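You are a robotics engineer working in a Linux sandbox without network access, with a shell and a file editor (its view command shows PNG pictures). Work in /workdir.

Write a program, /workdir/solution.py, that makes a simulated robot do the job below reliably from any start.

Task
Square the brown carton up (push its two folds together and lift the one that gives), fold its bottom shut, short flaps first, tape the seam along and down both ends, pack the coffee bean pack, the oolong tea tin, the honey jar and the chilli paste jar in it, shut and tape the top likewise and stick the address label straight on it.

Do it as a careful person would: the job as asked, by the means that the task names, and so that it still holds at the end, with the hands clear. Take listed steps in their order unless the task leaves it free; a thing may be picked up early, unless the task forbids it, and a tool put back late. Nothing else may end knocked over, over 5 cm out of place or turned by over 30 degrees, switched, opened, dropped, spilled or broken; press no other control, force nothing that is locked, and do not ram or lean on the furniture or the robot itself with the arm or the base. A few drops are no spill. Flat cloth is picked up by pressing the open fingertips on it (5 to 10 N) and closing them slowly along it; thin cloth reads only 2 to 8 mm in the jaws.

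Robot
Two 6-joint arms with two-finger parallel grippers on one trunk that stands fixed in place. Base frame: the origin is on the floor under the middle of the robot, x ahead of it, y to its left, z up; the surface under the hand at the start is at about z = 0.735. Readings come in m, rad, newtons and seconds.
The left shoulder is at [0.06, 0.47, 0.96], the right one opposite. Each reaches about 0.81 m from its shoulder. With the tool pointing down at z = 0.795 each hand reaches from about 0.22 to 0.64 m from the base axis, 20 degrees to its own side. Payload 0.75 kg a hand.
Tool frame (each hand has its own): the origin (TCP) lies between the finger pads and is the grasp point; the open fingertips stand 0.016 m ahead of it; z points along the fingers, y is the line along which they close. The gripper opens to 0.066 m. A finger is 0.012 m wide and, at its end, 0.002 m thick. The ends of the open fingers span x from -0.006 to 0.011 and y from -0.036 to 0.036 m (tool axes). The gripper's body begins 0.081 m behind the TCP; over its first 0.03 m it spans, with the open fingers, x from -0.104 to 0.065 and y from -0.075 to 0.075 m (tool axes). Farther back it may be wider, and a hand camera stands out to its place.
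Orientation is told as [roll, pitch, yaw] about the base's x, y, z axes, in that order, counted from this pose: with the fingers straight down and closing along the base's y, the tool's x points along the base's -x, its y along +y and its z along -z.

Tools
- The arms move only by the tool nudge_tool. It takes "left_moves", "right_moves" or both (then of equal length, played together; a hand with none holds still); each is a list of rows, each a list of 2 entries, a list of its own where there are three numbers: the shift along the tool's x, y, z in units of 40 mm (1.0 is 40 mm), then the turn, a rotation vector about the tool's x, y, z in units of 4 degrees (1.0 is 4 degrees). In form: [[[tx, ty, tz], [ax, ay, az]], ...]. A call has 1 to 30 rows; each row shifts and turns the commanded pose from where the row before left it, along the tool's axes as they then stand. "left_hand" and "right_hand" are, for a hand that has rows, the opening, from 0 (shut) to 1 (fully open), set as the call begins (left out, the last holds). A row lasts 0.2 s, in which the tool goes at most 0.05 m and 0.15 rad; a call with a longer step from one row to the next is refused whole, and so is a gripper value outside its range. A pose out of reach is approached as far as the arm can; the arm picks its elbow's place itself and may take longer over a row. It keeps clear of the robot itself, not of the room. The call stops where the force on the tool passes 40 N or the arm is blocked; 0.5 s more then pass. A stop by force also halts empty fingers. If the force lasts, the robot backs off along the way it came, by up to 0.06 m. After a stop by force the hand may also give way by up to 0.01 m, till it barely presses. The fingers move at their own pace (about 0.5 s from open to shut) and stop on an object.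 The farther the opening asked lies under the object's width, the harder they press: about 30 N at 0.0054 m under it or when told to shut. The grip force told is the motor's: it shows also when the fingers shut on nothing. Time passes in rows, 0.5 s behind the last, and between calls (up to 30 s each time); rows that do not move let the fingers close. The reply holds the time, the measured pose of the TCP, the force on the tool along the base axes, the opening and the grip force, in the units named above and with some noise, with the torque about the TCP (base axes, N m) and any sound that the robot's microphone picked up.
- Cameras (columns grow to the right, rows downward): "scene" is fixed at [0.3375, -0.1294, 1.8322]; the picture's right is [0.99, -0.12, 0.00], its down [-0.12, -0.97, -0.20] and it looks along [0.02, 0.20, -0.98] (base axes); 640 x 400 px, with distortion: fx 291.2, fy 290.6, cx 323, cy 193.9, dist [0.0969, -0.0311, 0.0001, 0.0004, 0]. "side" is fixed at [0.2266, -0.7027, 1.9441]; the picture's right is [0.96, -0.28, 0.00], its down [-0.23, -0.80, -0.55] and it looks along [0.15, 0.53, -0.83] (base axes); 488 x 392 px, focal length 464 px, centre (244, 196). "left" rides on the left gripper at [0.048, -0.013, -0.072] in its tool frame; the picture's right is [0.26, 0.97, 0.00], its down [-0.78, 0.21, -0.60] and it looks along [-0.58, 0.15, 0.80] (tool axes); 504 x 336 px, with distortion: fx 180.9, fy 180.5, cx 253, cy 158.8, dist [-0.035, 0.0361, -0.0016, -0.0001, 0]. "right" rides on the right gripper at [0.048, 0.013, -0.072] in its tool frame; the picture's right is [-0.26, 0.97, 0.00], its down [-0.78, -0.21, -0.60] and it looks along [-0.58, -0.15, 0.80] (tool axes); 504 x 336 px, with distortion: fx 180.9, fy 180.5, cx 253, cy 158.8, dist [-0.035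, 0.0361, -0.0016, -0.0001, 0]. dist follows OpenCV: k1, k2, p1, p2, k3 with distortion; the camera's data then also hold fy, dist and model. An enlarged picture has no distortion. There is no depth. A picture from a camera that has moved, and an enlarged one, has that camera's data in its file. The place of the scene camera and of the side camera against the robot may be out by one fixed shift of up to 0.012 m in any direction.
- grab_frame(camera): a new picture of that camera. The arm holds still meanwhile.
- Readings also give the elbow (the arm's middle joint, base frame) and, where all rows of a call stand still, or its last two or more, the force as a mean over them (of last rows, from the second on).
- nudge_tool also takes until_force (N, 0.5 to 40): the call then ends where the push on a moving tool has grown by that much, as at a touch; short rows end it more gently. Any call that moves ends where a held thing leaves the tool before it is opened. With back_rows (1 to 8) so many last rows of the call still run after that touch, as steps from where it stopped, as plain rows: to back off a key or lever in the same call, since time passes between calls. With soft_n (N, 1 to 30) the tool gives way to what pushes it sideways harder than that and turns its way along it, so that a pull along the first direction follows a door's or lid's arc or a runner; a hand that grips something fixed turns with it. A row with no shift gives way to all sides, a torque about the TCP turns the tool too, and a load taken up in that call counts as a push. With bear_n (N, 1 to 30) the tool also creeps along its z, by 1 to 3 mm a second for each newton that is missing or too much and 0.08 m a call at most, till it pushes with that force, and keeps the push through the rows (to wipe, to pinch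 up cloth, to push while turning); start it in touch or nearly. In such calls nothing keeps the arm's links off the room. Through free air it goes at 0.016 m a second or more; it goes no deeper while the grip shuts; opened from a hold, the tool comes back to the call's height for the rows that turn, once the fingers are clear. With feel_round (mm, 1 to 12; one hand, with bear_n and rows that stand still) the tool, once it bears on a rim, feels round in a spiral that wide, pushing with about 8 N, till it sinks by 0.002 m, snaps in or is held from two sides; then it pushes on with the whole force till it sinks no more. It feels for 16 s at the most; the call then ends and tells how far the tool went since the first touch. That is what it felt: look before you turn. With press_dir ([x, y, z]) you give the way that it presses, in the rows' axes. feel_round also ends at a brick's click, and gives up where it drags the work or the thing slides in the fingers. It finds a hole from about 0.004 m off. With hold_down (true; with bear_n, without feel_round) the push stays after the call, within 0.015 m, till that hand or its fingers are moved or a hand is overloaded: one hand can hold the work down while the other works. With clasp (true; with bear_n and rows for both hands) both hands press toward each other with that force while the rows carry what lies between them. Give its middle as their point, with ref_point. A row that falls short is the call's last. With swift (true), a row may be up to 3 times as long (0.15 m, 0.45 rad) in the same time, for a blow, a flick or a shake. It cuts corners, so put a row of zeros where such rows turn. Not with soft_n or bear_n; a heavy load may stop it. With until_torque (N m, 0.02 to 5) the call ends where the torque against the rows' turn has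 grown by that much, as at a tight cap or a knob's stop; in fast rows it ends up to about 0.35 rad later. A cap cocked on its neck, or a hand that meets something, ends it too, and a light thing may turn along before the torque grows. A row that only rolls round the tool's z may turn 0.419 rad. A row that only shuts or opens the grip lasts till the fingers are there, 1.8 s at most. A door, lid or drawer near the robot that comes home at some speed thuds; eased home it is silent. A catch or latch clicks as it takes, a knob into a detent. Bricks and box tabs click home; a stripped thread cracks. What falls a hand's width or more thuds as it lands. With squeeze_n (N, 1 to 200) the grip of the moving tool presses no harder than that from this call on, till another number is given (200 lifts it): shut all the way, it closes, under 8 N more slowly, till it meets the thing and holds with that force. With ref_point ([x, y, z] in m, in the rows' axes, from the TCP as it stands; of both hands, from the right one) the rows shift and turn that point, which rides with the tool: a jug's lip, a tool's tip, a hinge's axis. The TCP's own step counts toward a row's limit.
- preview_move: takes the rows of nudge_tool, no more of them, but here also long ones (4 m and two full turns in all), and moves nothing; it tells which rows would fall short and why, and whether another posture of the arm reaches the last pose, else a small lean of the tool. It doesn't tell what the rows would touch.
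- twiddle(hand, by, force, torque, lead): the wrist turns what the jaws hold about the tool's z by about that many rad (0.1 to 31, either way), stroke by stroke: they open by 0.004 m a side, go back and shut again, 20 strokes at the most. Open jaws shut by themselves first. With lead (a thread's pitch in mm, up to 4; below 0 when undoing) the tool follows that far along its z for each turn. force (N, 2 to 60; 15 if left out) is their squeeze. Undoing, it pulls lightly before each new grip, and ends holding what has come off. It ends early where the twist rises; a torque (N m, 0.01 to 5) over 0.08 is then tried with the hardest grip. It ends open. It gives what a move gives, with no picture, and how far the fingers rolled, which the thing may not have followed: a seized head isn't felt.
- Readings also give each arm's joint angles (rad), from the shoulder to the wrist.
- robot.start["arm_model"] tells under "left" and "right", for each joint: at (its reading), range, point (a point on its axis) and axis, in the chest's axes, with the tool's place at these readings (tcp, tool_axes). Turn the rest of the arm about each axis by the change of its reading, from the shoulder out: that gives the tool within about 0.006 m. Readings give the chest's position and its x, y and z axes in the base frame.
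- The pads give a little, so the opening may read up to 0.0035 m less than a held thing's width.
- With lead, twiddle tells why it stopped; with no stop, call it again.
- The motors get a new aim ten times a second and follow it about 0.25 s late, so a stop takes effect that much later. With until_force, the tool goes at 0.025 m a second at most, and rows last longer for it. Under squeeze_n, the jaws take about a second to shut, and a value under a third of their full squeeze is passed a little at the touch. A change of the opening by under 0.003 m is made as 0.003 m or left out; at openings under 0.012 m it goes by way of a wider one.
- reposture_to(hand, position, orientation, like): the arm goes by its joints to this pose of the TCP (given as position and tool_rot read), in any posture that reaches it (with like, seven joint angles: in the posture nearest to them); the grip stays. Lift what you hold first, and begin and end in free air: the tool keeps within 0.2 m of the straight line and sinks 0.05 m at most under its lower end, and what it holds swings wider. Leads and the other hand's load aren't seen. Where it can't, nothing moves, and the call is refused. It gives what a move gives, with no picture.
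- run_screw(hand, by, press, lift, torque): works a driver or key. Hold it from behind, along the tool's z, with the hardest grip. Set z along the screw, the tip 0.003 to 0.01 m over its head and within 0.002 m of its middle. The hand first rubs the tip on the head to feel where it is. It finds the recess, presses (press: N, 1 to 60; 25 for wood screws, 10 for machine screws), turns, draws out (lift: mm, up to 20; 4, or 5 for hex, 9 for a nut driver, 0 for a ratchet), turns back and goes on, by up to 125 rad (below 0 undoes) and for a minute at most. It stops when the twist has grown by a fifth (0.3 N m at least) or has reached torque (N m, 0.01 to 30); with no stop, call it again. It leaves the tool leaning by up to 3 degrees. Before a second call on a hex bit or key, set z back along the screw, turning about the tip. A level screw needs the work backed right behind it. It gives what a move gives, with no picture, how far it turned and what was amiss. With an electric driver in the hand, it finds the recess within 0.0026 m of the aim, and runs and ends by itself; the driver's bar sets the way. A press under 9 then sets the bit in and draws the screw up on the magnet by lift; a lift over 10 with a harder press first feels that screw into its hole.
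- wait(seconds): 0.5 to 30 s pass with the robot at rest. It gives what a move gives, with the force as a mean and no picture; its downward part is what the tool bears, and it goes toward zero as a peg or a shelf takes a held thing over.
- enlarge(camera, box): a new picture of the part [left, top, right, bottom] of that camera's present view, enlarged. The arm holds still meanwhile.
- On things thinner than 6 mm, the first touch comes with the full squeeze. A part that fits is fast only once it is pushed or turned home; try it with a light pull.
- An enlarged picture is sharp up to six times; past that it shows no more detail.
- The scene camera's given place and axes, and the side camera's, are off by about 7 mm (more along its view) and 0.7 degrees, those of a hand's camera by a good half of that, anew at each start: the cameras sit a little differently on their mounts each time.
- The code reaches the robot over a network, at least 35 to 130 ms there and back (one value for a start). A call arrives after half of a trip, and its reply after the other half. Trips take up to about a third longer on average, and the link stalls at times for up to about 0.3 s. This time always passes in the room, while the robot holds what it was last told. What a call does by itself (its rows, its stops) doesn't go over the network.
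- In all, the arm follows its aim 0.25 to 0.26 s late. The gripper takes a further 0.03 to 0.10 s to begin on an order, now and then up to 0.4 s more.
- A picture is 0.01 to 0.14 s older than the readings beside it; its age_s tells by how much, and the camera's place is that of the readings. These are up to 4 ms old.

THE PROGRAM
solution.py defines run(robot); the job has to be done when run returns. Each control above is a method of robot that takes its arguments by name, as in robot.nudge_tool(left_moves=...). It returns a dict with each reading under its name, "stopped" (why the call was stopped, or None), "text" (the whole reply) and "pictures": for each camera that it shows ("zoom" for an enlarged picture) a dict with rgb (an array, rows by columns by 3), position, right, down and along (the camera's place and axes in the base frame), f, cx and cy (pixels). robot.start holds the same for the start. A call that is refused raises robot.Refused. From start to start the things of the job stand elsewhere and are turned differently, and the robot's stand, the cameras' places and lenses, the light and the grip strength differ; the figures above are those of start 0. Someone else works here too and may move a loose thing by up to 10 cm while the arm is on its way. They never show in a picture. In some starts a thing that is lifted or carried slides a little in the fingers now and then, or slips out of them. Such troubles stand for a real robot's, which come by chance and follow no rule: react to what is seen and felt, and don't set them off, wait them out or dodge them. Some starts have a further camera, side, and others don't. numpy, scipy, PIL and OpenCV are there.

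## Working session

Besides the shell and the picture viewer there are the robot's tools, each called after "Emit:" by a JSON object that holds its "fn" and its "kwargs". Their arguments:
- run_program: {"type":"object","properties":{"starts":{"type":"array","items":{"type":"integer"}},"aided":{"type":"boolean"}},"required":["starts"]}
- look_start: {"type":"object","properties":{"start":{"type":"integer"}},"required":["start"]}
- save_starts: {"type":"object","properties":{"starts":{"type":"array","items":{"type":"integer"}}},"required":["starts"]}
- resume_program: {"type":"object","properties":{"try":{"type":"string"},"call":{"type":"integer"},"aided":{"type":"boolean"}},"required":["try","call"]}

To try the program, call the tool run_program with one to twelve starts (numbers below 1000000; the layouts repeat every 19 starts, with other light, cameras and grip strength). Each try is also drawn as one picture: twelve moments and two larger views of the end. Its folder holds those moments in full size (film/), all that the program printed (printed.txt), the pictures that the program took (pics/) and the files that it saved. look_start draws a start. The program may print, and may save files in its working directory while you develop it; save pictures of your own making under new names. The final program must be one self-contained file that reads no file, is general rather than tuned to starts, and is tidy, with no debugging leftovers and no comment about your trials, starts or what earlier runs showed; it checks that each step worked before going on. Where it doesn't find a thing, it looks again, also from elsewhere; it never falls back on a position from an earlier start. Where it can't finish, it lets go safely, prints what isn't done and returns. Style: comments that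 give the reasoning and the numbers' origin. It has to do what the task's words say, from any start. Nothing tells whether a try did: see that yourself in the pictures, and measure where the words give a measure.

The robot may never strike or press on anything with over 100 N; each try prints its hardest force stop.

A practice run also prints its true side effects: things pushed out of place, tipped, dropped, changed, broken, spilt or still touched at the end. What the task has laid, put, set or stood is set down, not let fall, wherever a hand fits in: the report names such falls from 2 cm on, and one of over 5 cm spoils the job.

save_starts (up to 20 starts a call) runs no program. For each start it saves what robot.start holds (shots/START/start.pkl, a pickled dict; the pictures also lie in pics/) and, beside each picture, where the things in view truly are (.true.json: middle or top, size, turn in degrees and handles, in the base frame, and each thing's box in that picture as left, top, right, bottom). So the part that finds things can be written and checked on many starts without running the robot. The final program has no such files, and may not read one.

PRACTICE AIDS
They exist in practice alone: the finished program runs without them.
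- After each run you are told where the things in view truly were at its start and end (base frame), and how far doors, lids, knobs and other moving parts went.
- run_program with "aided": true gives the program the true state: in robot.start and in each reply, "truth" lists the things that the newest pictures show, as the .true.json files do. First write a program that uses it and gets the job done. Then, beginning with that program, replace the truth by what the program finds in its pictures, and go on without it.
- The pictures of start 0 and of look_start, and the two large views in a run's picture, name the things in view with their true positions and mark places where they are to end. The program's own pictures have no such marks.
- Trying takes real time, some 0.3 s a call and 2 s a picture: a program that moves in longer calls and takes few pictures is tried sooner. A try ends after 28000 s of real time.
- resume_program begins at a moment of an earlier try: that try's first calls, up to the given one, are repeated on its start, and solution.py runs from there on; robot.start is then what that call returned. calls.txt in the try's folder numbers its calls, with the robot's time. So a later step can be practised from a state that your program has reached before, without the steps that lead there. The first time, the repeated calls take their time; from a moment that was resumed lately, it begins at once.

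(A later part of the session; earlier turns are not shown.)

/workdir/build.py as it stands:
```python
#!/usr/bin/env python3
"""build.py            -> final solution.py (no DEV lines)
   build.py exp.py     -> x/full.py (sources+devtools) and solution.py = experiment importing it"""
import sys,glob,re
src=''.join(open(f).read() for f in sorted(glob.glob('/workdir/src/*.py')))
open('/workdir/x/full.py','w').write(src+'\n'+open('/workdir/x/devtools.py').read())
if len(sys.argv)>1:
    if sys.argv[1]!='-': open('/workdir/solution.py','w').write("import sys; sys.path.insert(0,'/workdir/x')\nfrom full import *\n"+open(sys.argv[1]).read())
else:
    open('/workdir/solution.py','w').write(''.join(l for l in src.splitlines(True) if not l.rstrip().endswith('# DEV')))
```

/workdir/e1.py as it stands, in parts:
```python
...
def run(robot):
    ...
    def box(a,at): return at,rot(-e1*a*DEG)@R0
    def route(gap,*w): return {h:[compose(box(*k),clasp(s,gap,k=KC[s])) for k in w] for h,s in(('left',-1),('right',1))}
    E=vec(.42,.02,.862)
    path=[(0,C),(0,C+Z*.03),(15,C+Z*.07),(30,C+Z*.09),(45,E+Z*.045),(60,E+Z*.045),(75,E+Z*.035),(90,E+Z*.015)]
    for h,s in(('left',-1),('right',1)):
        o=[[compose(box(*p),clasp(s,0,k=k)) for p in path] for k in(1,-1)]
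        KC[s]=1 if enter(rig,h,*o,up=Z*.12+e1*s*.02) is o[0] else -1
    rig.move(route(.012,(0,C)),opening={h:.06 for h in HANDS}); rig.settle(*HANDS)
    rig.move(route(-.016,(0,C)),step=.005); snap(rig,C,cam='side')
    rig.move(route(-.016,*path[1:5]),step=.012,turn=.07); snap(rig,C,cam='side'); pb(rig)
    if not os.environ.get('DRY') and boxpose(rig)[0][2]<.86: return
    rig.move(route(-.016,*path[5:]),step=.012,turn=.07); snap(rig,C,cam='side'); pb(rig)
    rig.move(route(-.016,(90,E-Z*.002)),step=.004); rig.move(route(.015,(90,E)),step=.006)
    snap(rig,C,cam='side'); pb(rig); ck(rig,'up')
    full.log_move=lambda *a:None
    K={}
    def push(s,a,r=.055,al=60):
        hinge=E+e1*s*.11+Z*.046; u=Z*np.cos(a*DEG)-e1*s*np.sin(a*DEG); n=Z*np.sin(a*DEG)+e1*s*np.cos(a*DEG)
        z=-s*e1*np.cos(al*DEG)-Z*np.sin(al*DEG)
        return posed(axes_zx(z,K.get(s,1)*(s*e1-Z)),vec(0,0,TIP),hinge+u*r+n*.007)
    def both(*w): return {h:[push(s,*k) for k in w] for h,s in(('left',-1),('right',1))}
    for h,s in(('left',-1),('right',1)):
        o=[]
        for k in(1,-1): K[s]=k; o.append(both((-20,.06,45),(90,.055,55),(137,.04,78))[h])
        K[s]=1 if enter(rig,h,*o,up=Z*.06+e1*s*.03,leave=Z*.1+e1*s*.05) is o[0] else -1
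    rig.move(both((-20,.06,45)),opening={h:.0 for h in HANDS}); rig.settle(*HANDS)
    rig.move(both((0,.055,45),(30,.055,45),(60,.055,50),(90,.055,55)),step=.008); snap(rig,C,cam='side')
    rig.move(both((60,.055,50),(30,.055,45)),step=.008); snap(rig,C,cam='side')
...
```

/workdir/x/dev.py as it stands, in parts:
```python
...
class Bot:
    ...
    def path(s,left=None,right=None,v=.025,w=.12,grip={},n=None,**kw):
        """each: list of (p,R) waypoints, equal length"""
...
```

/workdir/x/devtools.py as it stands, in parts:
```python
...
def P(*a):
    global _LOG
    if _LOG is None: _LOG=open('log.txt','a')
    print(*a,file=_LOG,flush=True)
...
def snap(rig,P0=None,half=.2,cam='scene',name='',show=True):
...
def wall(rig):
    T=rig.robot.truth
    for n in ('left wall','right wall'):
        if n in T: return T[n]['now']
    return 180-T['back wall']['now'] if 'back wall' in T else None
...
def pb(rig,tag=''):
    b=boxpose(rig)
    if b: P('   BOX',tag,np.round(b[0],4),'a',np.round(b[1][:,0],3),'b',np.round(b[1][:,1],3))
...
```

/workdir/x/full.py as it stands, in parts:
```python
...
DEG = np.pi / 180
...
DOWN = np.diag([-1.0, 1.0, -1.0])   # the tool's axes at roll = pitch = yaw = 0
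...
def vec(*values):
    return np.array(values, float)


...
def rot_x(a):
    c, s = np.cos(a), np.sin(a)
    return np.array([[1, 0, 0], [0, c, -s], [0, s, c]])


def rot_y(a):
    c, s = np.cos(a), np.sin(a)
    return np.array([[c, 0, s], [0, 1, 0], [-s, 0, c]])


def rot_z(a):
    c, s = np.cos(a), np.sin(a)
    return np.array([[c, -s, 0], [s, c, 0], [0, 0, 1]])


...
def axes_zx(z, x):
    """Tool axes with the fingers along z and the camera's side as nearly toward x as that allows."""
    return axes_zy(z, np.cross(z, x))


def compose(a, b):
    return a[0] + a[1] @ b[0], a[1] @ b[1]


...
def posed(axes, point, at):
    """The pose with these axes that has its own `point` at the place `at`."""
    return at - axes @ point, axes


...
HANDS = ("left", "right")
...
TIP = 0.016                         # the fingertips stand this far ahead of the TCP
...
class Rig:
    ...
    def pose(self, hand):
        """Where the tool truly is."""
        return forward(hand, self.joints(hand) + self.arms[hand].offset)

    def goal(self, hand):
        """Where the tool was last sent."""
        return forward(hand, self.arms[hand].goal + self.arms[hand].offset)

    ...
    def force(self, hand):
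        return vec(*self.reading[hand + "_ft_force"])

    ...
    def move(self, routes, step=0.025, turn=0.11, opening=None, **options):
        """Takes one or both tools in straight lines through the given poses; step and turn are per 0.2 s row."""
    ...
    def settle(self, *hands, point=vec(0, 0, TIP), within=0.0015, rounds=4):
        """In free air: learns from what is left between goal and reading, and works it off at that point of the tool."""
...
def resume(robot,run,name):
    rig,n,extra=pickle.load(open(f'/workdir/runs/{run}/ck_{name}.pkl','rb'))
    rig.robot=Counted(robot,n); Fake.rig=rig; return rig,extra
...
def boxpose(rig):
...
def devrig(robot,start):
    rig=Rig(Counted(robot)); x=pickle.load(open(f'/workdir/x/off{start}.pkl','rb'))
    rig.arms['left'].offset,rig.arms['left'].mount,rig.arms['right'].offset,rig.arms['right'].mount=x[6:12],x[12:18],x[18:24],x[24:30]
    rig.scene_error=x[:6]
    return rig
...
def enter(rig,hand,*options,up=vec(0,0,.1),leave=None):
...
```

View /workdir/runs/029_start7/film.png

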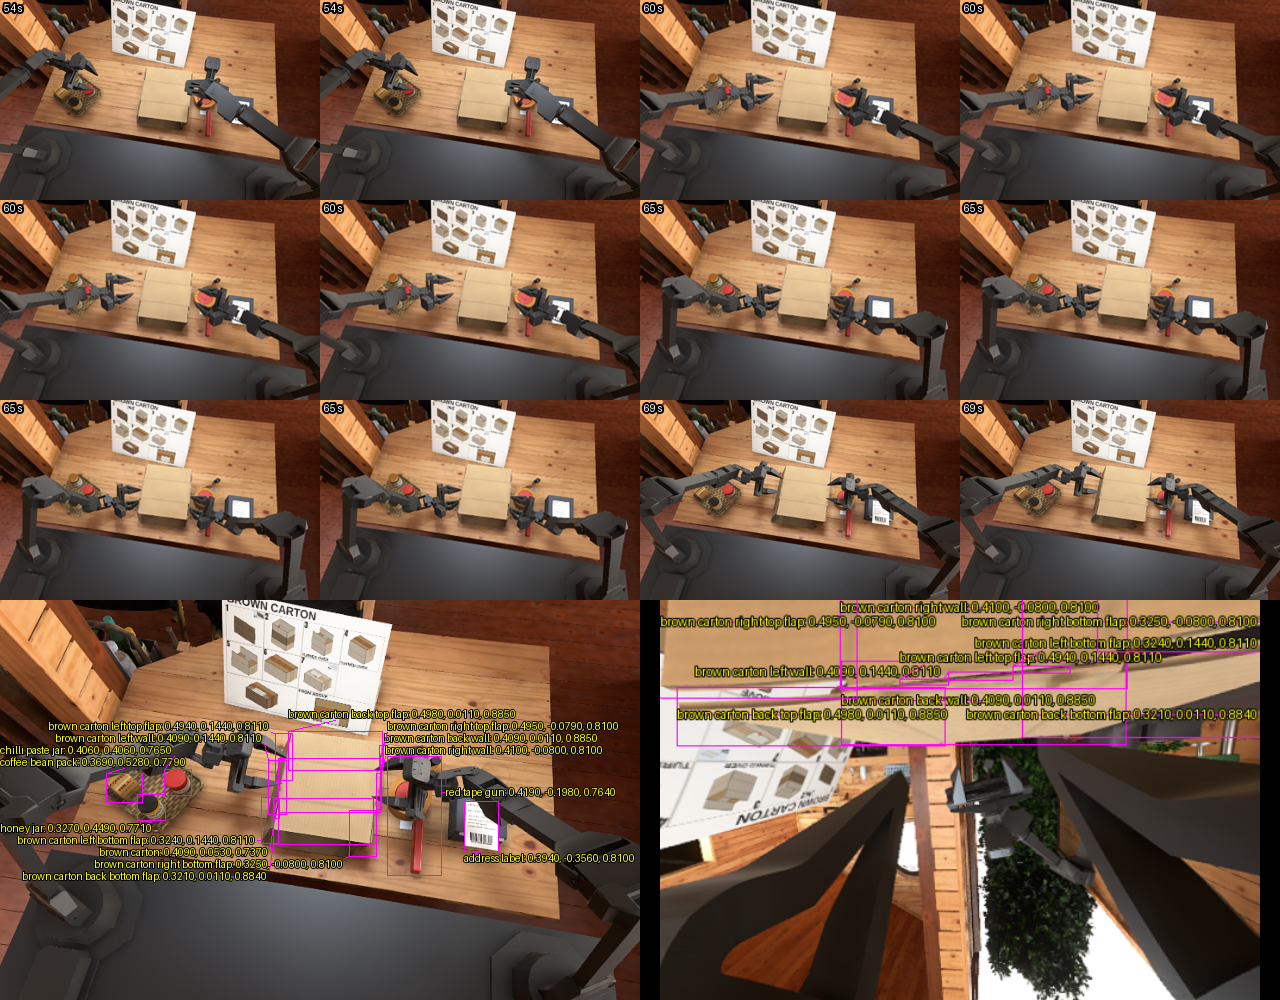

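```bash
cd /workdir && python3 - <<'E'
s=open('e1.py').read()
s=s.replace("""    rig.move(route(-.016,(0,C)),step=.005); snap(rig,C,cam='side')
""","""    full.log_move=lambda *a:None
    def show(tag): pb(rig,tag); P('       ',wall(rig),*[(np.round((rig.pose(h)[0]-rig.goal(h)[0])*1e3),rig.force(h)) for h in HANDS])
    rig.move(route(-.012,(0,C)),step=.005); show('clasp')
    for k in ((0,C+Z*.01),(0,C+Z*.03),(7,C+Z*.05),(15,C+Z*.07),(22,C+Z*.08),(30,C+Z*.09),(38,E+Z*.045)):
        rig.move(route(-.012,k),step=.012,turn=.07); show(k[0])
""").replace("route(-.016,*path[1:5])","route(-.016,*path[4:5])").replace('-.016','-.012')
open('e1.py','w').write(s)
E
./build.py e1.py && ./dry 7
```

```text
dry ok, rows 109
```

Emit:
{"fn": "resume_program", "kwargs": {"try": "027_start7", "call": 42, "aided": true}}

```text
start 7: the program ran to its end; ended at 72 s after 14 calls; force stops 0; side effects: none; picture: runs/030_start7/film.png
truly, at the start (base frame, m): brown carton middle [0.361, 0.13, 0.737], turned -91.0 degrees; coffee bean pack middle [0.369, 0.528, 0.779], turned -28.0 degrees; brown carton inside top [0.316, 0.131, 0.813], turned -91.0 degrees; oolong tea tin middle [0.449, 0.486, 0.776], turned -28.0 degrees; honey jar middle [0.327, 0.449, 0.771], turned -28.0 degrees; chilli paste jar middle [0.406, 0.406, 0.765], turned -28.0 degrees; address label middle [0.394, -0.356, 0.81], turned -90.0 degrees; label feeder middle [0.42, -0.356, 0.772], turned -90.0 degrees; red tape gun middle [0.419, -0.195, 0.764], turned 4.0 degrees; flat produce tray middle [0.388, 0.467, 0.742], turned -28.0 degrees; brown carton left bottom flap middle [0.276, 0.166, 0.743], turned to 0.0 degrees (shut 90.0, open 0.0); brown carton left wall middle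 [0.361, 0.165, 0.743], turned to 2.0 degrees (shut 90.0, open 0.0); brown carton front bottom flap middle [0.272, 0.131, 0.737], turned to 0.0 degrees (shut 90.0, open 0.0)
truly, at the end (base frame, m): brown carton middle [0.41, 0.01, 0.737], turned -90.0 degrees; coffee bean pack middle [0.369, 0.528, 0.779], turned -28.0 degrees; oolong tea tin middle [0.449, 0.486, 0.776], turned -28.0 degrees; honey jar middle [0.327, 0.449, 0.771], turned -28.0 degrees; chilli paste jar middle [0.406, 0.406, 0.765], turned -28.0 degrees; address label middle [0.394, -0.356, 0.81], turned -90.0 degrees; brown carton back wall middle [0.41, -0.006, 0.89], turned to 96.2 degrees (shut 90.0, open 0.0); brown carton right wall middle [0.411, -0.11, 0.813], turned to 83.8 degrees (shut 90.0, open 0.0); brown carton left wall middle [0.41, 0.114, 0.813], turned to 83.8 degrees (shut 90.0, open 0.0); brown carton back top flap middle [0.499, -0.005, 0.89], turned to 0.0 degrees (shut 90.0, open 0.0); brown carton back bottom flap middle [0.322, -0.006, 0.89], turned to 0.0 degrees (shut 90.0, open 0.0); brown carton right top flap middle [0.496, -0.109, 0.813], turned to 0.2 degrees (shut 90.0, open 0.0); brown carton left top flap middle [0.495, 0.115, 0.813], turned to 0.0 degrees (shut 90.0, open 0.0); brown carton right bottom flap middle [0.326, -0.11, 0.813], turned to -0.0 degrees (shut 90.0, open 0.0); brown carton left bottom flap middle [0.325, 0.114, 0.813], turned to 0.0 degrees (shut 90.0, open 0.0); red tape gun middle [0.419, -0.198, 0.764], turned 1.0 degrees
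truly, parts that move: brown carton left bottom flap turns from 90 (shut) to 0 (open) degrees: 0 at the start, 0 to 0 on the way, 0 at the end; brown carton left wall turns from 90 (shut) to 0 (open) degrees: 2 at the start, 2 to 89.8 on the way, 83.8 at the end; brown carton front bottom flap turns from 90 (shut) to 0 (open) degrees: 0 at the start, 0 to 0.4 on the way, 0.4 at the end; brown carton back wall turns from 90 (shut) to 0 (open) degrees: 96.2 at the start, 90.2 to 96.2 on the way, 96.2 at the end; brown carton back bottom flap turns from 90 (shut) to 0 (open) degrees: 0 at the start, 0 to 0 on the way, 0 at the end; brown carton right wall turns from 90 (shut) to 0 (open) degrees: 83.8 at the start, 83.8 to 89.8 on the way, 83.8 at the end; brown carton right bottom flap turns from 90 (shut) to 0 (open) degrees: -0 at the start, -0 to -0 on the way, -0 at the end; brown carton back top flap turns from 90 (shut) to 0 (open) degrees: 0 at the start, 0 to 0 on the way, 0 at the end
```

```bash
cd /workdir && G="^[^#]" C=170 N=90 ./L 5 330 | sed 's/array//g'
```

```text
/workdir/runs/030_start7
enter left [0.58, 0.5]
enter right [0.52, 0.52]
   BOX clasp [0.4124 0.0092 0.8136] a [ 0.029 -1.    -0.009] b [1.    0.029 0.001]
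        88.4 (([ 9., 10., -2.]), ([-4.3, 17.3,  7.3])) (([ 10., -12.,  -1.]), ([ -3.9, -18.2,   6.4]))
   BOX 0 [0.412  0.0096 0.8136] a [ 0.027 -1.    -0.007] b [1.    0.027 0.001]
        88.9 (([  8.,  10., -13.]), ([ 2. ,  7.9, -3.7])) (([  9., -11., -11.]), ([ 3.1, -9. , -4.2]))
   BOX 0 [0.4116 0.0095 0.8135] a [ 0.01  -1.    -0.003] b [1.   0.01 0.  ]
        89.8 (([ 7., 10., -8.]), ([ 2.6, 10.2, -4.9])) (([  7., -11.,  -7.]), ([ 2.6, -9.8, -2.9]))
   BOX 7 [0.4113 0.009  0.8135] a [ 0.012 -1.    -0.005] b [ 1.     0.012 -0.001]
        89.5 (([ 7.,  9., -7.]), ([-1.3, 12.1, -2.5])) (([  7., -11.,  -6.]), ([  0.1, -12. ,  -3.5]))
   BOX 15 [0.4112 0.0087 0.8135] a [ 0.007 -1.    -0.006] b [ 1.     0.007 -0.001]
        89.2 (([ 7.,  9., -8.]), ([-0.7, 12. , -2.9])) (([  8., -12.,  -7.]), ([  0.1, -12.8,  -2.5]))
   BOX 22 [0.4112 0.0091 0.8135] a [ 0.007 -1.    -0.005] b [ 1.     0.007 -0.001]
        89.4 (([ 6., 10., -8.]), ([-0.9, 13.4, -3.4])) (([  8., -12.,  -6.]), ([ -0.7, -13.6,  -3.2]))
   BOX 30 [0.4104 0.0042 0.8134] a [ 0.004 -1.    -0.018] b [ 1.     0.004 -0.   ]
        85.8 (([ 1.,  1., -3.]), ([-0.6, -0.9, -2.9])) (([ 2., -2., -1.]), ([ 0.3,  0.7, -2.4]))
   BOX 38 [0.4104 0.0009 0.8131] a [ 0.005 -1.    -0.023] b [ 1.     0.005 -0.   ]
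        83.8 (([ 1., -1., -2.]), ([-3.4,  1.5,  1.3])) (([-1., -2., -1.]), ([-3.1, -2. ,  1.2]))
   ANG s00_ bbf=0 btf=0 bw=96 lbf=0 ltf=0 lw=84 rbf=-0 rtf=0 rw=84 [([0.41, 0.01, 0.737], -90.0, 0), ([0.419, -0.198, 0.764], 1.0, 0)]
   BOX  [0.4104 0.0009 0.8131] a [ 0.005 -1.    -0.023] b [ 1.     0.005 -0.   ]
```

```bash
cd /workdir && cp e1.py x/e_clasp.py
cat > e1.py <<'E'
import full
def run(robot):
    rig=devrig(robot,7); full.log_move=lambda *a:None
    h='right'; K=vec(.36,-.02,.744)
    def show(tag):
        T=rig.robot.truth; P('  ',tag,np.round((rig.pose(h)[0]-rig.goal(h)[0])*1e3),rig.force(h),T.get('brown carton',{}).get('centre'),rig.reading['stopped'])
    for name,R,w,pt in (('perp shut',DOWN,0,vec(0,0,TIP)),('perp open',DOWN,.06,vec(0,0,TIP)),('y+30',rot_y(30*DEG)@DOWN,.06,vec(0,0,TIP+.003)),('y-30',rot_y(-30*DEG)@DOWN,.06,vec(0,0,TIP+.003)),('y+8',rot_y(8*DEG)@DOWN,.06,vec(0,0,TIP)),('x30 shut',rot_x(30*DEG)@DOWN,0,vec(0,0,TIP))):
        P(name)
        def at(dy,dz): return posed(R,pt,K+Y*dy+Z*dz)
        rig.move({h:at(0,.05)},opening={h:w}); rig.move({h:at(0,.012)}); rig.settle(h)
        if name=='perp shut':
            rig.move({h:at(.02,.012)},step=.004); show('free+'); rig.move({h:at(0,.012)},step=.004); show('free-')
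        rig.move({h:at(0,-.004)},step=.004); show('press')
        rig.move({h:at(.025,-.004)},step=.004); show('+'); rig.move({h:at(-.01,-.004)},step=.004); show('-')
        rig.move({h:at(0,.05)})
E
./build.py e1.py && ./dry 7
```

```text
  File "/workdir/x/full.py", line 301, in move
    raise Trouble(f"the {hand} arm cannot reach along the way it needs")
full.Trouble: the right arm cannot reach along the way it needs
TRACK FAIL right 4 5 [ 0.3695 -0.02    0.8105] z [-0.5    0.    -0.866] q None from [0.8736 1.1377 0.5711 0.2573 1.7816 0.8343]
```

Emit:
{"fn": "run_program", "kwargs": {"starts": [7], "aided": true}}

```text
start 7: the program crashed; ended at 29 s after 18 calls; force stops 0; side effects: none; picture: runs/031_start7/film.png
truly, at the start (base frame, m): brown carton middle [0.361, 0.13, 0.737], turned -91.0 degrees; coffee bean pack middle [0.369, 0.528, 0.779], turned -28.0 degrees; brown carton inside top [0.316, 0.131, 0.813], turned -91.0 degrees; oolong tea tin middle [0.449, 0.486, 0.776], turned -28.0 degrees; honey jar middle [0.327, 0.449, 0.771], turned -28.0 degrees; chilli paste jar middle [0.406, 0.406, 0.765], turned -28.0 degrees; address label middle [0.394, -0.356, 0.81], turned -90.0 degrees; label feeder middle [0.42, -0.356, 0.772], turned -90.0 degrees; red tape gun middle [0.419, -0.195, 0.764], turned 4.0 degrees; flat produce tray middle [0.388, 0.467, 0.742], turned -28.0 degrees; brown carton left bottom flap middle [0.276, 0.166, 0.743], turned to 0.0 degrees (shut 90.0, open 0.0); brown carton left wall middle [0.361, 0.165, 0.743], turned to 2.0 degrees (shut 90.0, open 0.0); brown carton front bottom flap middle [0.272, 0.131, 0.737], turned to 0.0 degrees (shut 90.0, open 0.0)
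truly, at the end (base frame, m): brown carton middle [0.369, 0.158, 0.737], turned -92.0 degrees; coffee bean pack middle [0.369, 0.528, 0.779], turned -28.0 degrees; brown carton inside top [0.324, 0.16, 0.814], turned -92.0 degrees; oolong tea tin middle [0.449, 0.486, 0.776], turned -28.0 degrees; honey jar middle [0.327, 0.449, 0.771], turned -28.0 degrees; chilli paste jar middle [0.406, 0.406, 0.765], turned -28.0 degrees; address label middle [0.394, -0.356, 0.81], turned -90.0 degrees; brown carton back wall middle [0.363, 0.008, 0.746], turned to 178.0 degrees (shut 90.0, open 0.0); brown carton back bottom flap middle [0.274, 0.011, 0.746], turned to 0.0 degrees (shut 90.0, open 0.0); brown carton back top flap middle [0.452, 0.005, 0.746], turned to 0.0 degrees (shut 90.0, open 0.0); red tape gun middle [0.419, -0.195, 0.764], turned 4.0 degrees; brown carton front bottom flap middle [0.28, 0.161, 0.737], turned to -0.0 degrees (shut 90.0, open 0.0); brown carton front top flap middle [0.457, 0.155, 0.737], turned to -0.0 degrees (shut 90.0, open 0.0); brown carton left wall middle [0.37, 0.193, 0.743], turned to 2.0 degrees (shut 90.0, open 0.0); brown carton left bottom flap middle [0.285, 0.196, 0.743], turned to 0.0 degrees (shut 90.0, open 0.0); brown carton left top flap middle [0.455, 0.19, 0.743], turned to 0.0 degrees (shut 90.0, open 0.0)
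truly, parts that move: brown carton left bottom flap turns from 90 (shut) to 0 (open) degrees: 0 at the start, 0 to 0 on the way, 0 at the end; brown carton left wall turns from 90 (shut) to 0 (open) degrees: 2 at the start, 2 to 2 on the way, 2 at the end; brown carton front bottom flap turns from 90 (shut) to 0 (open) degrees: 0 at the start, 0 to 0 on the way, -0 at the end; brown carton back wall turns from 90 (shut) to 0 (open) degrees: 178 at the start, 178 to 178 on the way, 178 at the end; brown carton right wall turns from 90 (shut) to 0 (open) degrees: 2 at the start, 2 to 2 on the way, 2 at the end; brown carton back bottom flap turns from 90 (shut) to 0 (open) degrees: 0 at the start, 0 to 0 on the way, 0 at the end; brown carton back top flap turns from 90 (shut) to 0 (open) degrees: 0 at the start, 0 to 0 on the way, 0 at the end; brown carton front top flap turns from 90 (shut) to 0 (open) degrees: 0 at the start, 0 to 0 on the way, -0 at the end
Traceback (most recent call last):
  File "solution.py", line 12, in run
    rig.move({h:at(0,.05)},opening={h:w}); rig.move({h:at(0,.012)}); rig.settle(h)
    ~~~~~~~~^^^^^^^^^^^^^^^^^^^^^^^^^^^^^
  File "/workdir/x/full.py", line 301, in move
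    raise Trouble(f"the {hand} arm cannot reach along the way it needs")
full.Trouble: the right arm cannot reach along the way it needs
```

```bash
cd /workdir && G="^[^#]" C=170 N=90 ./L 5 330 | sed 's/array//g'; grep -E "^#(3[89]|4[0-9]|5[0-9]) " runs/024_start7/log.txt | cut -c1-100
```

```text
/workdir/runs/031_start7
perp shut
   free+ [-0.  1. -1.] [-3.4 -4.9  0.9] [0.361, 0.13, 0.737] None
   free- [-1.  0. -1.] [ 3.3  4.5 -1.8] [0.361, 0.13, 0.737] None
   press [1. 0. 6.] [-2.3 -5.9 13.8] [0.361, 0.13, 0.741] None
   + [ 5. -0.  6.] [-2.7 -8.1  7.4] [0.365, 0.154, 0.741] None
   - [-0.  3.  5.] [2.8 6.  0.8] [0.363, 0.143, 0.741] None
perp open
   press [-1. -0.  6.] [-4.1 -6.4  9.7] [0.364, 0.143, 0.741] None
   + [5. 1. 6.] [-3.6 -9.   7.2] [0.371, 0.169, 0.741] None
   - [1. 4. 5.] [3.2 6.  2.2] [0.369, 0.159, 0.741] None
y+30
    ~~~~~~~~^^^^^^^^^^^^^^^^^^^^^^^^^^^^^
  File "/workdir/x/full.py", line 301, in move
    raise Trouble(f"the {hand} arm cannot reach along the way it needs")
full.Trouble: the right arm cannot reach along the way it needs
#38 t=48.4 r [ 0.257 -0.089  0.863] e[0 0 1] r[-0.  -0.2  0.2] F[0.2 0.3 1.7] w0.0352 0.1 q[ 1.54  0
#39 t=50.0 r [ 0.306 -0.088  0.839] e[0 2 1] r[0.1 0.1 0.1] F[-1.1 -2.6  2.3] w0.0352 0.1 q[ 1.41  0
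#40 t=51.1 r [ 0.306 -0.088  0.839] e[ 1 -1  0] r[-0.  -0.3  0.2] F[0.7 0.8 0.5] w0.0352 0.0 q[ 1.41
#41 t=52.5 r [ 0.306 -0.088  0.839] e[ 1 -1  0] r[ 0.1 -0.3  0.2] F[0.1 1.  1. ] w0.0026 27.6 q[ 1.4
#43 t=56.7 l [0.33  0.136 1.   ] e[-2 -1 -3] r[ 0.4  0.2 -0.1] F[-2.8  1.4 -1. ] w0.0022 28.0 q[ 1.0
#43 t=56.7 r [ 0.332 -0.088  1.   ] e[-1  1 -1] r[-0.2 -0.1  0.2] F[-1.9 -1.3 -1.6] w0.0026 28.1 q[ 
#45 t=59.8 l [0.341 0.136 0.98 ] e[-1 -1 -1] r[ 0.3 -0.  -0.2] F[-4.2  0.6 -1.9] w0.0022 27.9 q[0.74
#45 t=59.8 r [ 0.343 -0.088  0.98 ] e[-1  0 -1] r[-0.3 -0.1  0.3] F[-4.3 -1.6 -2.2] w0.0026 28.2 q[0
#47 t=61.4 l [0.341 0.136 0.958] e[ 0  1 12] r[-0.8 -0.2  0.2] F[ 2.3 -1.8 21.9] w0.0022 28.0 q[0.73
#47 t=61.4 r [ 0.343 -0.088  0.958] e[-1  0 11] r[ 1.2 -0.3 -0.4] F[ 3.7  4.2 20.8] w0.0022 27.8 q[0
#49 t=62.8 l [0.341 0.136 0.958] e[1 2 0] r[0.2 0.1 0.2] F[ 0.9 -1.5  5.5] w0.0303 0.2 q[0.73 0.53 1
#49 t=62.8 r [ 0.343 -0.088  0.958] e[ 1 -2 -2] r[-0.  -0.2 -0.5] F[0.4 1.7 0.9] w0.0307 0.6 q[0.81 
#51 t=64.2 l [0.354 0.137 1.014] e[ 1  3 -3] r[0.8 0.1 0.5] F[-5.4  3.4 -1.8] w0.0303 0.1 q[0.71 0.5
#51 t=64.2 r [ 0.357 -0.087  1.014] e[ 0 -2 -2] r[-0.2 -0.1 -0.3] F[-5.2 -6.  -3.1] w0.0303 0.2 q[0.
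```

```bash
cd /workdir && cat > e1.py <<'E'
import full
def run(robot):
    rig=devrig(robot,7); full.log_move=lambda *a:None
    h='right'; K=vec(.36,.07,.743)
    def show(tag):
        T=rig.robot.truth; P('  ',tag,np.round((rig.pose(h)[0]-rig.goal(h)[0])*1e3),rig.force(h),(T.get('left wall') or T.get('back wall') or {}).get('centre'),rig.reading['stopped'])
    for name,R,w in [(f'yaw{y} tilt{t}',rot_x(t*DEG)@rot_z(y*DEG)@DOWN,.06) for y,t in((90,30),(90,15),(90,5),(0,30),(-90,30),(-90,15))]:
        P(name); pt=vec(0,0,TIP+.001) if 'yaw0' not in name else vec(0,-.031,TIP)
        def at(dy,dz): return posed(R,pt,K+Y*dy+Z*dz)
        enter(rig,h,[at(0,0)],up=Z*.06); rig.move({h:at(0,.012)},opening={h:w}); rig.settle(h)
        rig.move({h:at(0,-.005)},step=.004); show('press')
        rig.move({h:at(.025,-.005)},step=.004); show('+'); rig.move({h:at(0,-.005)},step=.004); show('-')
        rig.move({h:at(0,.08)})
E
./build.py e1.py && ./dry 7
```

```text
  File "/workdir/x/full.py", line 446, in enter
    t,o=max((x for x in ts if x[0]),key=lambda x:min(map(slack,x[0])))
        ~~~^^^^^^^^^^^^^^^^^^^^^^^^^^^^^^^^^^^^^^^^^^^^^^^^^^^^^^^^^^^
ValueError: max() iterable argument is empty
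```

```bash
cd /workdir && grep -E "^(yaw|enter)" /tmp/dry/log.txt; sed -i 's/K=vec(.36,.07,.743)/K=vec(.34,.06,.743)/; s/(90,5),(0,30),(-90,30),(-90,15))/(0,30),(-90,30),(-90,15))/' e1.py; ./build.py e1.py && ./dry 7;  grep -E "^(yaw|enter)" /tmp/dry/log.txt
```

```text
yaw90 tilt30
enter right [0.3]
yaw90 tilt15
enter right [0.18]
yaw90 tilt5
enter right [None]
dry ok, rows 125
yaw90 tilt30
enter right [0.36]
yaw90 tilt15
enter right [0.26]
yaw0 tilt30
enter right [0.32]
yaw-90 tilt30
enter right [0.36]
yaw-90 tilt15
enter right [0.26]
```

Emit:
{"fn": "run_program", "kwargs": {"starts": [7], "aided": true}}

```text
start 7: the program ran to its end; ended at 58 s after 41 calls; force stops 0; side effects: none; picture: runs/032_start7/film.png
truly, at the start (base frame, m): brown carton middle [0.361, 0.13, 0.737], turned -91.0 degrees; coffee bean pack middle [0.369, 0.528, 0.779], turned -28.0 degrees; brown carton inside top [0.316, 0.131, 0.813], turned -91.0 degrees; oolong tea tin middle [0.449, 0.486, 0.776], turned -28.0 degrees; honey jar middle [0.327, 0.449, 0.771], turned -28.0 degrees; chilli paste jar middle [0.406, 0.406, 0.765], turned -28.0 degrees; address label middle [0.394, -0.356, 0.81], turned -90.0 degrees; label feeder middle [0.42, -0.356, 0.772], turned -90.0 degrees; red tape gun middle [0.419, -0.195, 0.764], turned 4.0 degrees; flat produce tray middle [0.388, 0.467, 0.742], turned -28.0 degrees; brown carton left bottom flap middle [0.276, 0.166, 0.743], turned to 0.0 degrees (shut 90.0, open 0.0); brown carton left wall middle [0.361, 0.165, 0.743], turned to 2.0 degrees (shut 90.0, open 0.0); brown carton front bottom flap middle [0.272, 0.131, 0.737], turned to 0.0 degrees (shut 90.0, open 0.0)
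truly, at the end (base frame, m): brown carton middle [0.322, 0.189, 0.737], turned -69.0 degrees; coffee bean pack middle [0.369, 0.528, 0.779], turned -28.0 degrees; brown carton inside top [0.28, 0.173, 0.813], turned -69.0 degrees; oolong tea tin middle [0.449, 0.486, 0.776], turned -28.0 degrees; honey jar middle [0.327, 0.449, 0.771], turned -28.0 degrees; chilli paste jar middle [0.406, 0.406, 0.765], turned -28.0 degrees; address label middle [0.394, -0.356, 0.81], turned -90.0 degrees; brown carton back wall middle [0.375, 0.049, 0.746], turned to 178.0 degrees (shut 90.0, open 0.0); brown carton back bottom flap middle [0.292, 0.018, 0.746], turned to 0.5 degrees (shut 90.0, open 0.0); brown carton back top flap middle [0.458, 0.081, 0.746], turned to 0.0 degrees (shut 90.0, open 0.0); brown carton front bottom flap middle [0.239, 0.158, 0.737], turned to 0.0 degrees (shut 90.0, open 0.0); brown carton left bottom flap middle [0.23, 0.192, 0.743], turned to 0.0 degrees (shut 90.0, open 0.0); brown carton left wall middle [0.31, 0.222, 0.743], turned to 2.0 degrees (shut 90.0, open 0.0); brown carton front top flap middle [0.405, 0.221, 0.737], turned to 0.0 degrees (shut 90.0, open 0.0); brown carton left top flap middle [0.389, 0.252, 0.743], turned to 0.0 degrees (shut 90.0, open 0.0); red tape gun middle [0.419, -0.195, 0.764], turned 4.0 degrees
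truly, parts that move: brown carton left bottom flap turns from 90 (shut) to 0 (open) degrees: 0 at the start, 0 to 0 on the way, 0 at the end; brown carton left wall turns from 90 (shut) to 0 (open) degrees: 2 at the start, 2 to 2 on the way, 2 at the end; brown carton front bottom flap turns from 90 (shut) to 0 (open) degrees: 0 at the start, 0 to 0 on the way, 0 at the end; brown carton back wall turns from 90 (shut) to 0 (open) degrees: 178 at the start, 178 to 178 on the way, 178 at the end; brown carton back bottom flap turns from 90 (shut) to 0 (open) degrees: 0 at the start, 0 to 0.5 on the way, 0.5 at the end; brown carton right wall turns from 90 (shut) to 0 (open) degrees: 2 at the start, 2 to 2 on the way, 2 at the end; brown carton back top flap turns from 90 (shut) to 0 (open) degrees: 0 at the start, 0 to 0 on the way, 0 at the end; brown carton front top flap turns from 90 (shut) to 0 (open) degrees: 0 at the start, 0 to 0 on the way, 0 at the end
```

```bash
cd /workdir && G="^[^#e]" C=170 N=90 ./L 5 330 | sed 's/array//g'
```

```text
/workdir/runs/032_start7
yaw90 tilt30
   press [ 4.  4. 13.] [-3.6 -8.  12.1] [0.363, 0.169, 0.743] None
   + [ 8.  1. 13.] [-1.6 -9.9 11.9] [0.37, 0.19, 0.743] None
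   - [ 2.  6. 13.] [2.7 6.1 2.8] [0.359, 0.175, 0.743] None
yaw90 tilt15
   press [ 1.  1. 10.] [-1.9 -6.8 11. ] [0.359, 0.175, 0.743] None
   + [ 4.  1. 10.] [-3.1 -8.9  8. ] [0.365, 0.198, 0.743] None
   - [-1.  5. 10.] [2.7 6.2 1.2] [0.353, 0.184, 0.743] None
yaw0 tilt30
   press [ 2.  4. 10.] [-2.3 -3.6  7. ] [0.355, 0.187, 0.743] None
   + [6. 2. 9.] [-3.5 -7.2  8.6] [0.36, 0.209, 0.743] None
   - [ 0.  5. 10.] [3.1 5.8 0.2] [0.349, 0.195, 0.743] None
yaw-90 tilt30
   press [2. 4. 9.] [-3.1 -6.3 11.9] [0.351, 0.198, 0.743] None
   + [5. 2. 9.] [-2.2 -8.5 10.4] [0.356, 0.221, 0.743] None
   - [0. 5. 9.] [2.6 5.4 1.4] [0.337, 0.208, 0.743] None
yaw-90 tilt15
   press [2. 2. 8.] [-5.  -8.1 12.1] [0.339, 0.212, 0.743] None
   + [6. 0. 9.] [-3.4 -9.1 10.2] [0.344, 0.235, 0.743] None
   - [2. 5. 8.] [3.8 7.6 0.6] [0.31, 0.222, 0.743] None
```

```bash
cd /workdir && cat > e1.py <<'E'
import full
def run(robot):
    rig,ex=resume(robot,'027_start7','square'); full.log_move=lambda *a:None
    C=vec(.4035,.013,.8135); e1=rot_z(-89*DEG)@X; R0=np.c_[e1,np.cross(Z,e1),Z]
    def clasp(s,gap,al=30,d0=-55,off=vec(0,-.005,0),k=1):
        d=vec(0,np.sin(d0*DEG),np.cos(d0*DEG)); z=-s*X*np.cos(al*DEG)-d*np.sin(al*DEG)
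        return posed(axes_zx(z,k*(s*X-d)),vec(0,0,TIP),X*s*(.1135+.0065*np.sin(al*DEG)+gap)+off)
    def go(gap,d,step=.008,w=None,**k): rig.move({h:compose((C+d,R0),clasp(s,gap,**k)) for h,s in(('left',-1),('right',1))},step=step,opening=None if w is None else {h:w for h in HANDS})
    def show(tag): b=boxpose(rig); P('  ',tag,b and np.round(b[0],4),wall(rig),*[(np.round((rig.pose(h)[0]-rig.goal(h)[0])*1e3),rig.force(h)) for h in HANDS])
    for h,s in(('left',-1),('right',1)): enter(rig,h,[compose((C,R0),clasp(s,.02))],up=Z*.12)
    for w,k in ((.06,{}),(.06,dict(al=30,d0=0)),(0,dict(al=30,d0=0)),(.04,dict(al=15,d0=0,off=vec(0,0,.03)))):
        P(w,k)
        go(.015,0*X,w=w,step=.02,**k); rig.settle(*HANDS); go(-.01,0*X,**k); show('clasp')
        go(-.01,X*.025,**k); show('+x'); go(-.01,-X*.005,**k); show('-x')
        go(-.01,Z*.035,step=.02,**k); show('up'); rig.robot.wait(seconds=1); show('wait')
        go(-.01,0*Z,**k); go(.015,0*X,**k); show('rel')
E
./build.py e1.py && ./dry 7
```

```text
dry ok, rows 112
```

Emit:
{"fn": "resume_program", "kwargs": {"try": "027_start7", "call": 42, "aided": true}}

```text
start 7: the program ran to its end; ended at 114 s after 43 calls; force stops 0; side effects: none; picture: runs/033_start7/film.png
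truly, at the start (base frame, m): brown carton middle [0.361, 0.13, 0.737], turned -91.0 degrees; coffee bean pack middle [0.369, 0.528, 0.779], turned -28.0 degrees; brown carton inside top [0.316, 0.131, 0.813], turned -91.0 degrees; oolong tea tin middle [0.449, 0.486, 0.776], turned -28.0 degrees; honey jar middle [0.327, 0.449, 0.771], turned -28.0 degrees; chilli paste jar middle [0.406, 0.406, 0.765], turned -28.0 degrees; address label middle [0.394, -0.356, 0.81], turned -90.0 degrees; label feeder middle [0.42, -0.356, 0.772], turned -90.0 degrees; red tape gun middle [0.419, -0.195, 0.764], turned 4.0 degrees; flat produce tray middle [0.388, 0.467, 0.742], turned -28.0 degrees; brown carton left bottom flap middle [0.276, 0.166, 0.743], turned to 0.0 degrees (shut 90.0, open 0.0); brown carton left wall middle [0.361, 0.165, 0.743], turned to 2.0 degrees (shut 90.0, open 0.0); brown carton front bottom flap middle [0.272, 0.131, 0.737], turned to 0.0 degrees (shut 90.0, open 0.0)
truly, at the end (base frame, m): brown carton middle [0.414, 0.038, 0.737], turned -91.0 degrees; coffee bean pack middle [0.369, 0.528, 0.779], turned -28.0 degrees; oolong tea tin middle [0.449, 0.486, 0.776], turned -28.0 degrees; honey jar middle [0.327, 0.449, 0.771], turned -28.0 degrees; chilli paste jar middle [0.406, 0.406, 0.765], turned -28.0 degrees; address label middle [0.394, -0.356, 0.81], turned -90.0 degrees; brown carton left wall middle [0.415, 0.13, 0.811], turned to 74.1 degrees (shut 90.0, open 0.0); brown carton right wall middle [0.412, -0.094, 0.81], turned to 74.1 degrees (shut 90.0, open 0.0); brown carton left bottom flap middle [0.33, 0.131, 0.811], turned to 0.2 degrees (shut 90.0, open 0.0); brown carton right bottom flap middle [0.327, -0.093, 0.81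], turned to 0.0 degrees (shut 90.0, open 0.0); red tape gun middle [0.425, -0.189, 0.764], turned 9.0 degrees; brown carton left top flap middle [0.5, 0.129, 0.811], turned to 0.0 degrees (shut 90.0, open 0.0); brown carton right top flap middle [0.497, -0.095, 0.81], turned to 0.2 degrees (shut 90.0, open 0.0); brown carton back wall middle [0.413, -0.003, 0.885], turned to 105.9 degrees (shut 90.0, open 0.0); brown carton back bottom flap middle [0.324, -0.001, 0.885], turned to 0.0 degrees (shut 90.0, open 0.0); brown carton front bottom flap middle [0.325, 0.039, 0.737], turned to 0.6 degrees (shut 90.0, open 0.0)
truly, parts that move: brown carton left bottom flap turns from 90 (shut) to 0 (open) degrees: 0 at the start, 0 to 0.2 on the way, 0.2 at the end; brown carton left wall turns from 90 (shut) to 0 (open) degrees: 2 at the start, 2 to 99.7 on the way, 74.1 at the end; brown carton front bottom flap turns from 90 (shut) to 0 (open) degrees: 0 at the start, 0 to 0.6 on the way, 0.6 at the end; brown carton back wall turns from 90 (shut) to 0 (open) degrees: 96.2 at the start, 80.3 to 126.3 on the way, 105.9 at the end; brown carton back bottom flap turns from 90 (shut) to 0 (open) degrees: 0 at the start, 0 to 0 on the way, 0 at the end; brown carton right wall turns from 90 (shut) to 0 (open) degrees: 83.8 at the start, 53.7 to 99.7 on the way, 74.1 at the end; brown carton right bottom flap turns from 90 (shut) to 0 (open) degrees: -0 at the start, -0 to -0 on the way, 0 at the end; brown carton back top flap turns from 90 (shut) to 0 (open) degrees: 0 at the start, 0 to 0 on the way, 0 at the end
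```

```bash
cd /workdir && G="^[^#e]" C=170 N=90 ./L 5 330 | sed 's/array//g'
```

```text
/workdir/runs/033_start7
0.06 {}
   clasp [0.4093 0.0079 0.8136] 88.6 (([ 6.,  7., -2.]), ([-4.8, 12.5,  6.4])) (([ 12., -11.,   5.]), ([ -7.4, -18.4,  33.6]))
   +x [0.4331 0.0091 0.8136] 89.7 (([ 6.,  8., -2.]), ([-4.1, 12.6,  5.5])) (([ 10., -10.,   5.]), ([ -9.9, -12.6,  26. ]))
   -x [0.4064 0.0074 0.8136] 89.0 (([ 5.,  6., -3.]), ([ 2.2,  5.3, -2.5])) (([ 15., -12.,   5.]), ([ 7.2, -4.8,  9.5]))
   up [0.4074 0.0059 0.8306] 99.6 (([ 5.,  4., -4.]), ([ 0.9,  2.2, -3.1])) (([  4., -11., -17.]), ([ 1.2, -1.9, -3.2]))
   wait [0.4073 0.0057 0.8308] 99.7 (([ 5.,  4., -4.]), ([ 0.9,  2.2, -3.1])) (([  4., -11., -17.]), ([ 1.2, -1.9, -3.2]))
   rel [0.4066 0.0019 0.8132] 84.0 (([ 2., -1., -2.]), ([ 2.2, -0.1, -2.7])) (([ 4., -1.,  5.]), ([ 1.5,  4.2, 10.5]))
0.06 {'al': 30, 'd0': 0}
   clasp [0.4059 0.0044 0.8308] 64.8 (([ 1.,  2., -3.]), ([-2.1,  3.1,  2.8])) (([ 2., -3., -3.]), ([-1.8, -4.1,  1.5]))
   +x [0.429  0.0055 0.8225] 59.9 (([-0.,  2., -2.]), ([-2.9,  1.9,  1.2])) (([ 2., -3., -2.]), ([-3.4, -3.5,  1.1]))
   -x [0.4149 0.0046 0.8222] 58.6 (([ 0.,  1., -3.]), ([ 2.4,  0.9, -1.3])) (([-0., -3., -3.]), ([ 2.7,  0. , -3.2]))
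   up [0.4152 0.0176 0.825 ] 60.2 (([ 1.,  1., -4.]), ([ 0. ,  0.7, -1.8])) (([ 2., -3., -1.]), ([-0.3, -0.8, -1.8]))
   wait [0.4152 0.0178 0.8255] 60.3 (([ 1.,  1., -4.]), ([ 0. ,  0.7, -1.8])) (([ 2., -3., -1.]), ([-0.3, -0.8, -1.8]))
   rel [0.4151 0.0145 0.804 ] 60.2 (([-0.,  1., -2.]), ([ 2.4, -1.9, -3.4])) (([ 1., -1., -2.]), ([ 2. ,  1.7, -2.7]))
0 {'al': 30, 'd0': 0}
   clasp [0.4193 0.0099 0.8163] 54.1 (([2., 1., 0.]), ([-3.1,  3.6,  3. ])) (([ 0., -1., -3.]), ([-2.6, -3. ,  0.5]))
   +x [0.443  0.01   0.8145] 54.5 (([1., 1., 1.]), ([-3.4,  1.8,  2.1])) (([ 1., -3., -3.]), ([-3.1, -2.4,  1.3]))
   -x [0.4076 0.008  0.817 ] 53.7 (([1., 1., 0.]), ([ 2.8, -0.3, -2.8])) (([-0., -2., -2.]), ([ 2.6,  0.1, -4. ]))
   up [0.4061 0.0192 0.824 ] 58.6 (([ 3.,  0., -1.]), ([-0.5,  0.4, -2.3])) (([ 1., -2., -1.]), ([-0.4, -1.1, -3.8]))
   wait [0.4061 0.0194 0.8243] 58.8 (([ 3.,  0., -1.]), ([-0.5,  0.4, -2.3])) (([ 1., -2., -1.]), ([-0.4, -1.1, -3.8]))
   rel [0.4058 0.0137 0.804 ] 60.1 (([ 1., -0., -0.]), ([ 3.1, -0.5, -2.5])) (([-1., -0., -0.]), ([ 1.9,  0.9, -3.2]))
0.04 {'al': 15, 'd0': 0, 'off': ([0.  , 0.  , 0.03])}
   clasp [0.4125 0.0187 0.8069] 67.5 (([ 5., 10.,  0.]), ([-5.7, 18.2,  7. ])) (([  8., -11.,  -4.]), ([ -2.4, -19. ,   3.6]))
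   +x [0.4371 0.0183 0.8061] 66.2 (([ 4.,  9., -1.]), ([-5.3, 15.3,  5.7])) (([  8., -12.,  -5.]), ([ -3.2, -14.5,   1. ]))
   -x [0.409  0.0228 0.8071] 64.6 (([ 7.,  9., -2.]), ([ 3.3, 12.4, -1.9])) (([  7., -12.,  -7.]), ([  3.1, -12.5,  -3.3]))
   up [0.4105 0.015  0.8373] 73.6 (([ 3.,  8., -6.]), ([-0.4,  9.9, -3.4])) (([  5., -11.,  -8.]), ([  0.5, -11.6,  -1.8]))
   wait [0.4109 0.015  0.8376] 73.6 (([ 3.,  8., -6.]), ([-0.4,  9.9, -3.4])) (([  5., -11.,  -8.]), ([  0.5, -11.6,  -1.8]))
   rel [0.4136 0.0178 0.8107] 74.1 (([ 0.,  0., -1.]), ([ 2.5, -1.6, -3.6])) (([-0., -0., -1.]), ([ 2.6,  0.8, -2.8]))
```

```bash
cd /workdir && cat > e1.py <<'E'
import full
def run(robot):
    rig,ex=resume(robot,'027_start7','square'); full.log_move=lambda *a:None
    C=vec(.4035,.013,.8135); e1=rot_z(-89*DEG)@X; R0=np.c_[e1,np.cross(Z,e1),Z]
    def clasp(s,gap,al=30,d0=-55,off=vec(0,-.005,0.012),k=1):
        d=vec(0,np.sin(d0*DEG),np.cos(d0*DEG)); z=-s*X*np.cos(al*DEG)-d*np.sin(al*DEG)
        return posed(axes_zx(z,k*(s*X-d)),vec(0,0,TIP),X*s*(.1135+.0065*np.sin(al*DEG)+gap)+off)
    def go(gap,d,step=.008,w=None,**k): rig.move({h:compose((C+d,R0),clasp(s,gap,**k)) for h,s in(('left',-1),('right',1))},step=step,opening=None if w is None else {h:w for h in HANDS})
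    def show(tag): b=boxpose(rig); P('  ',tag,b and np.round(b[0],4),wall(rig),*[(np.round((rig.pose(h)[0]-rig.goal(h)[0])*1e3),rig.force(h)) for h in HANDS])
    for h,s in(('left',-1),('right',1)): enter(rig,h,[compose((C,R0),clasp(s,.02))],up=Z*.12)
    for w,k in ((.06,{}),(.06,{}),(.06,dict(d0=-45)),(.06,dict(d0=-65)),(.06,dict(al=24,off=vec(0,0,.025)))):
        P(w,k)
        go(.015,0*X,w=w,step=.02,**k); rig.settle(*HANDS); go(-.012,0*X,**k); show('clasp')
        go(-.012,Z*.025,step=.012,**k); show('up')
        go(-.012,0*Z,**k); go(.015,0*X,**k)
E
./build.py e1.py && ./dry 7
```

```text
dry ok, rows 91
```

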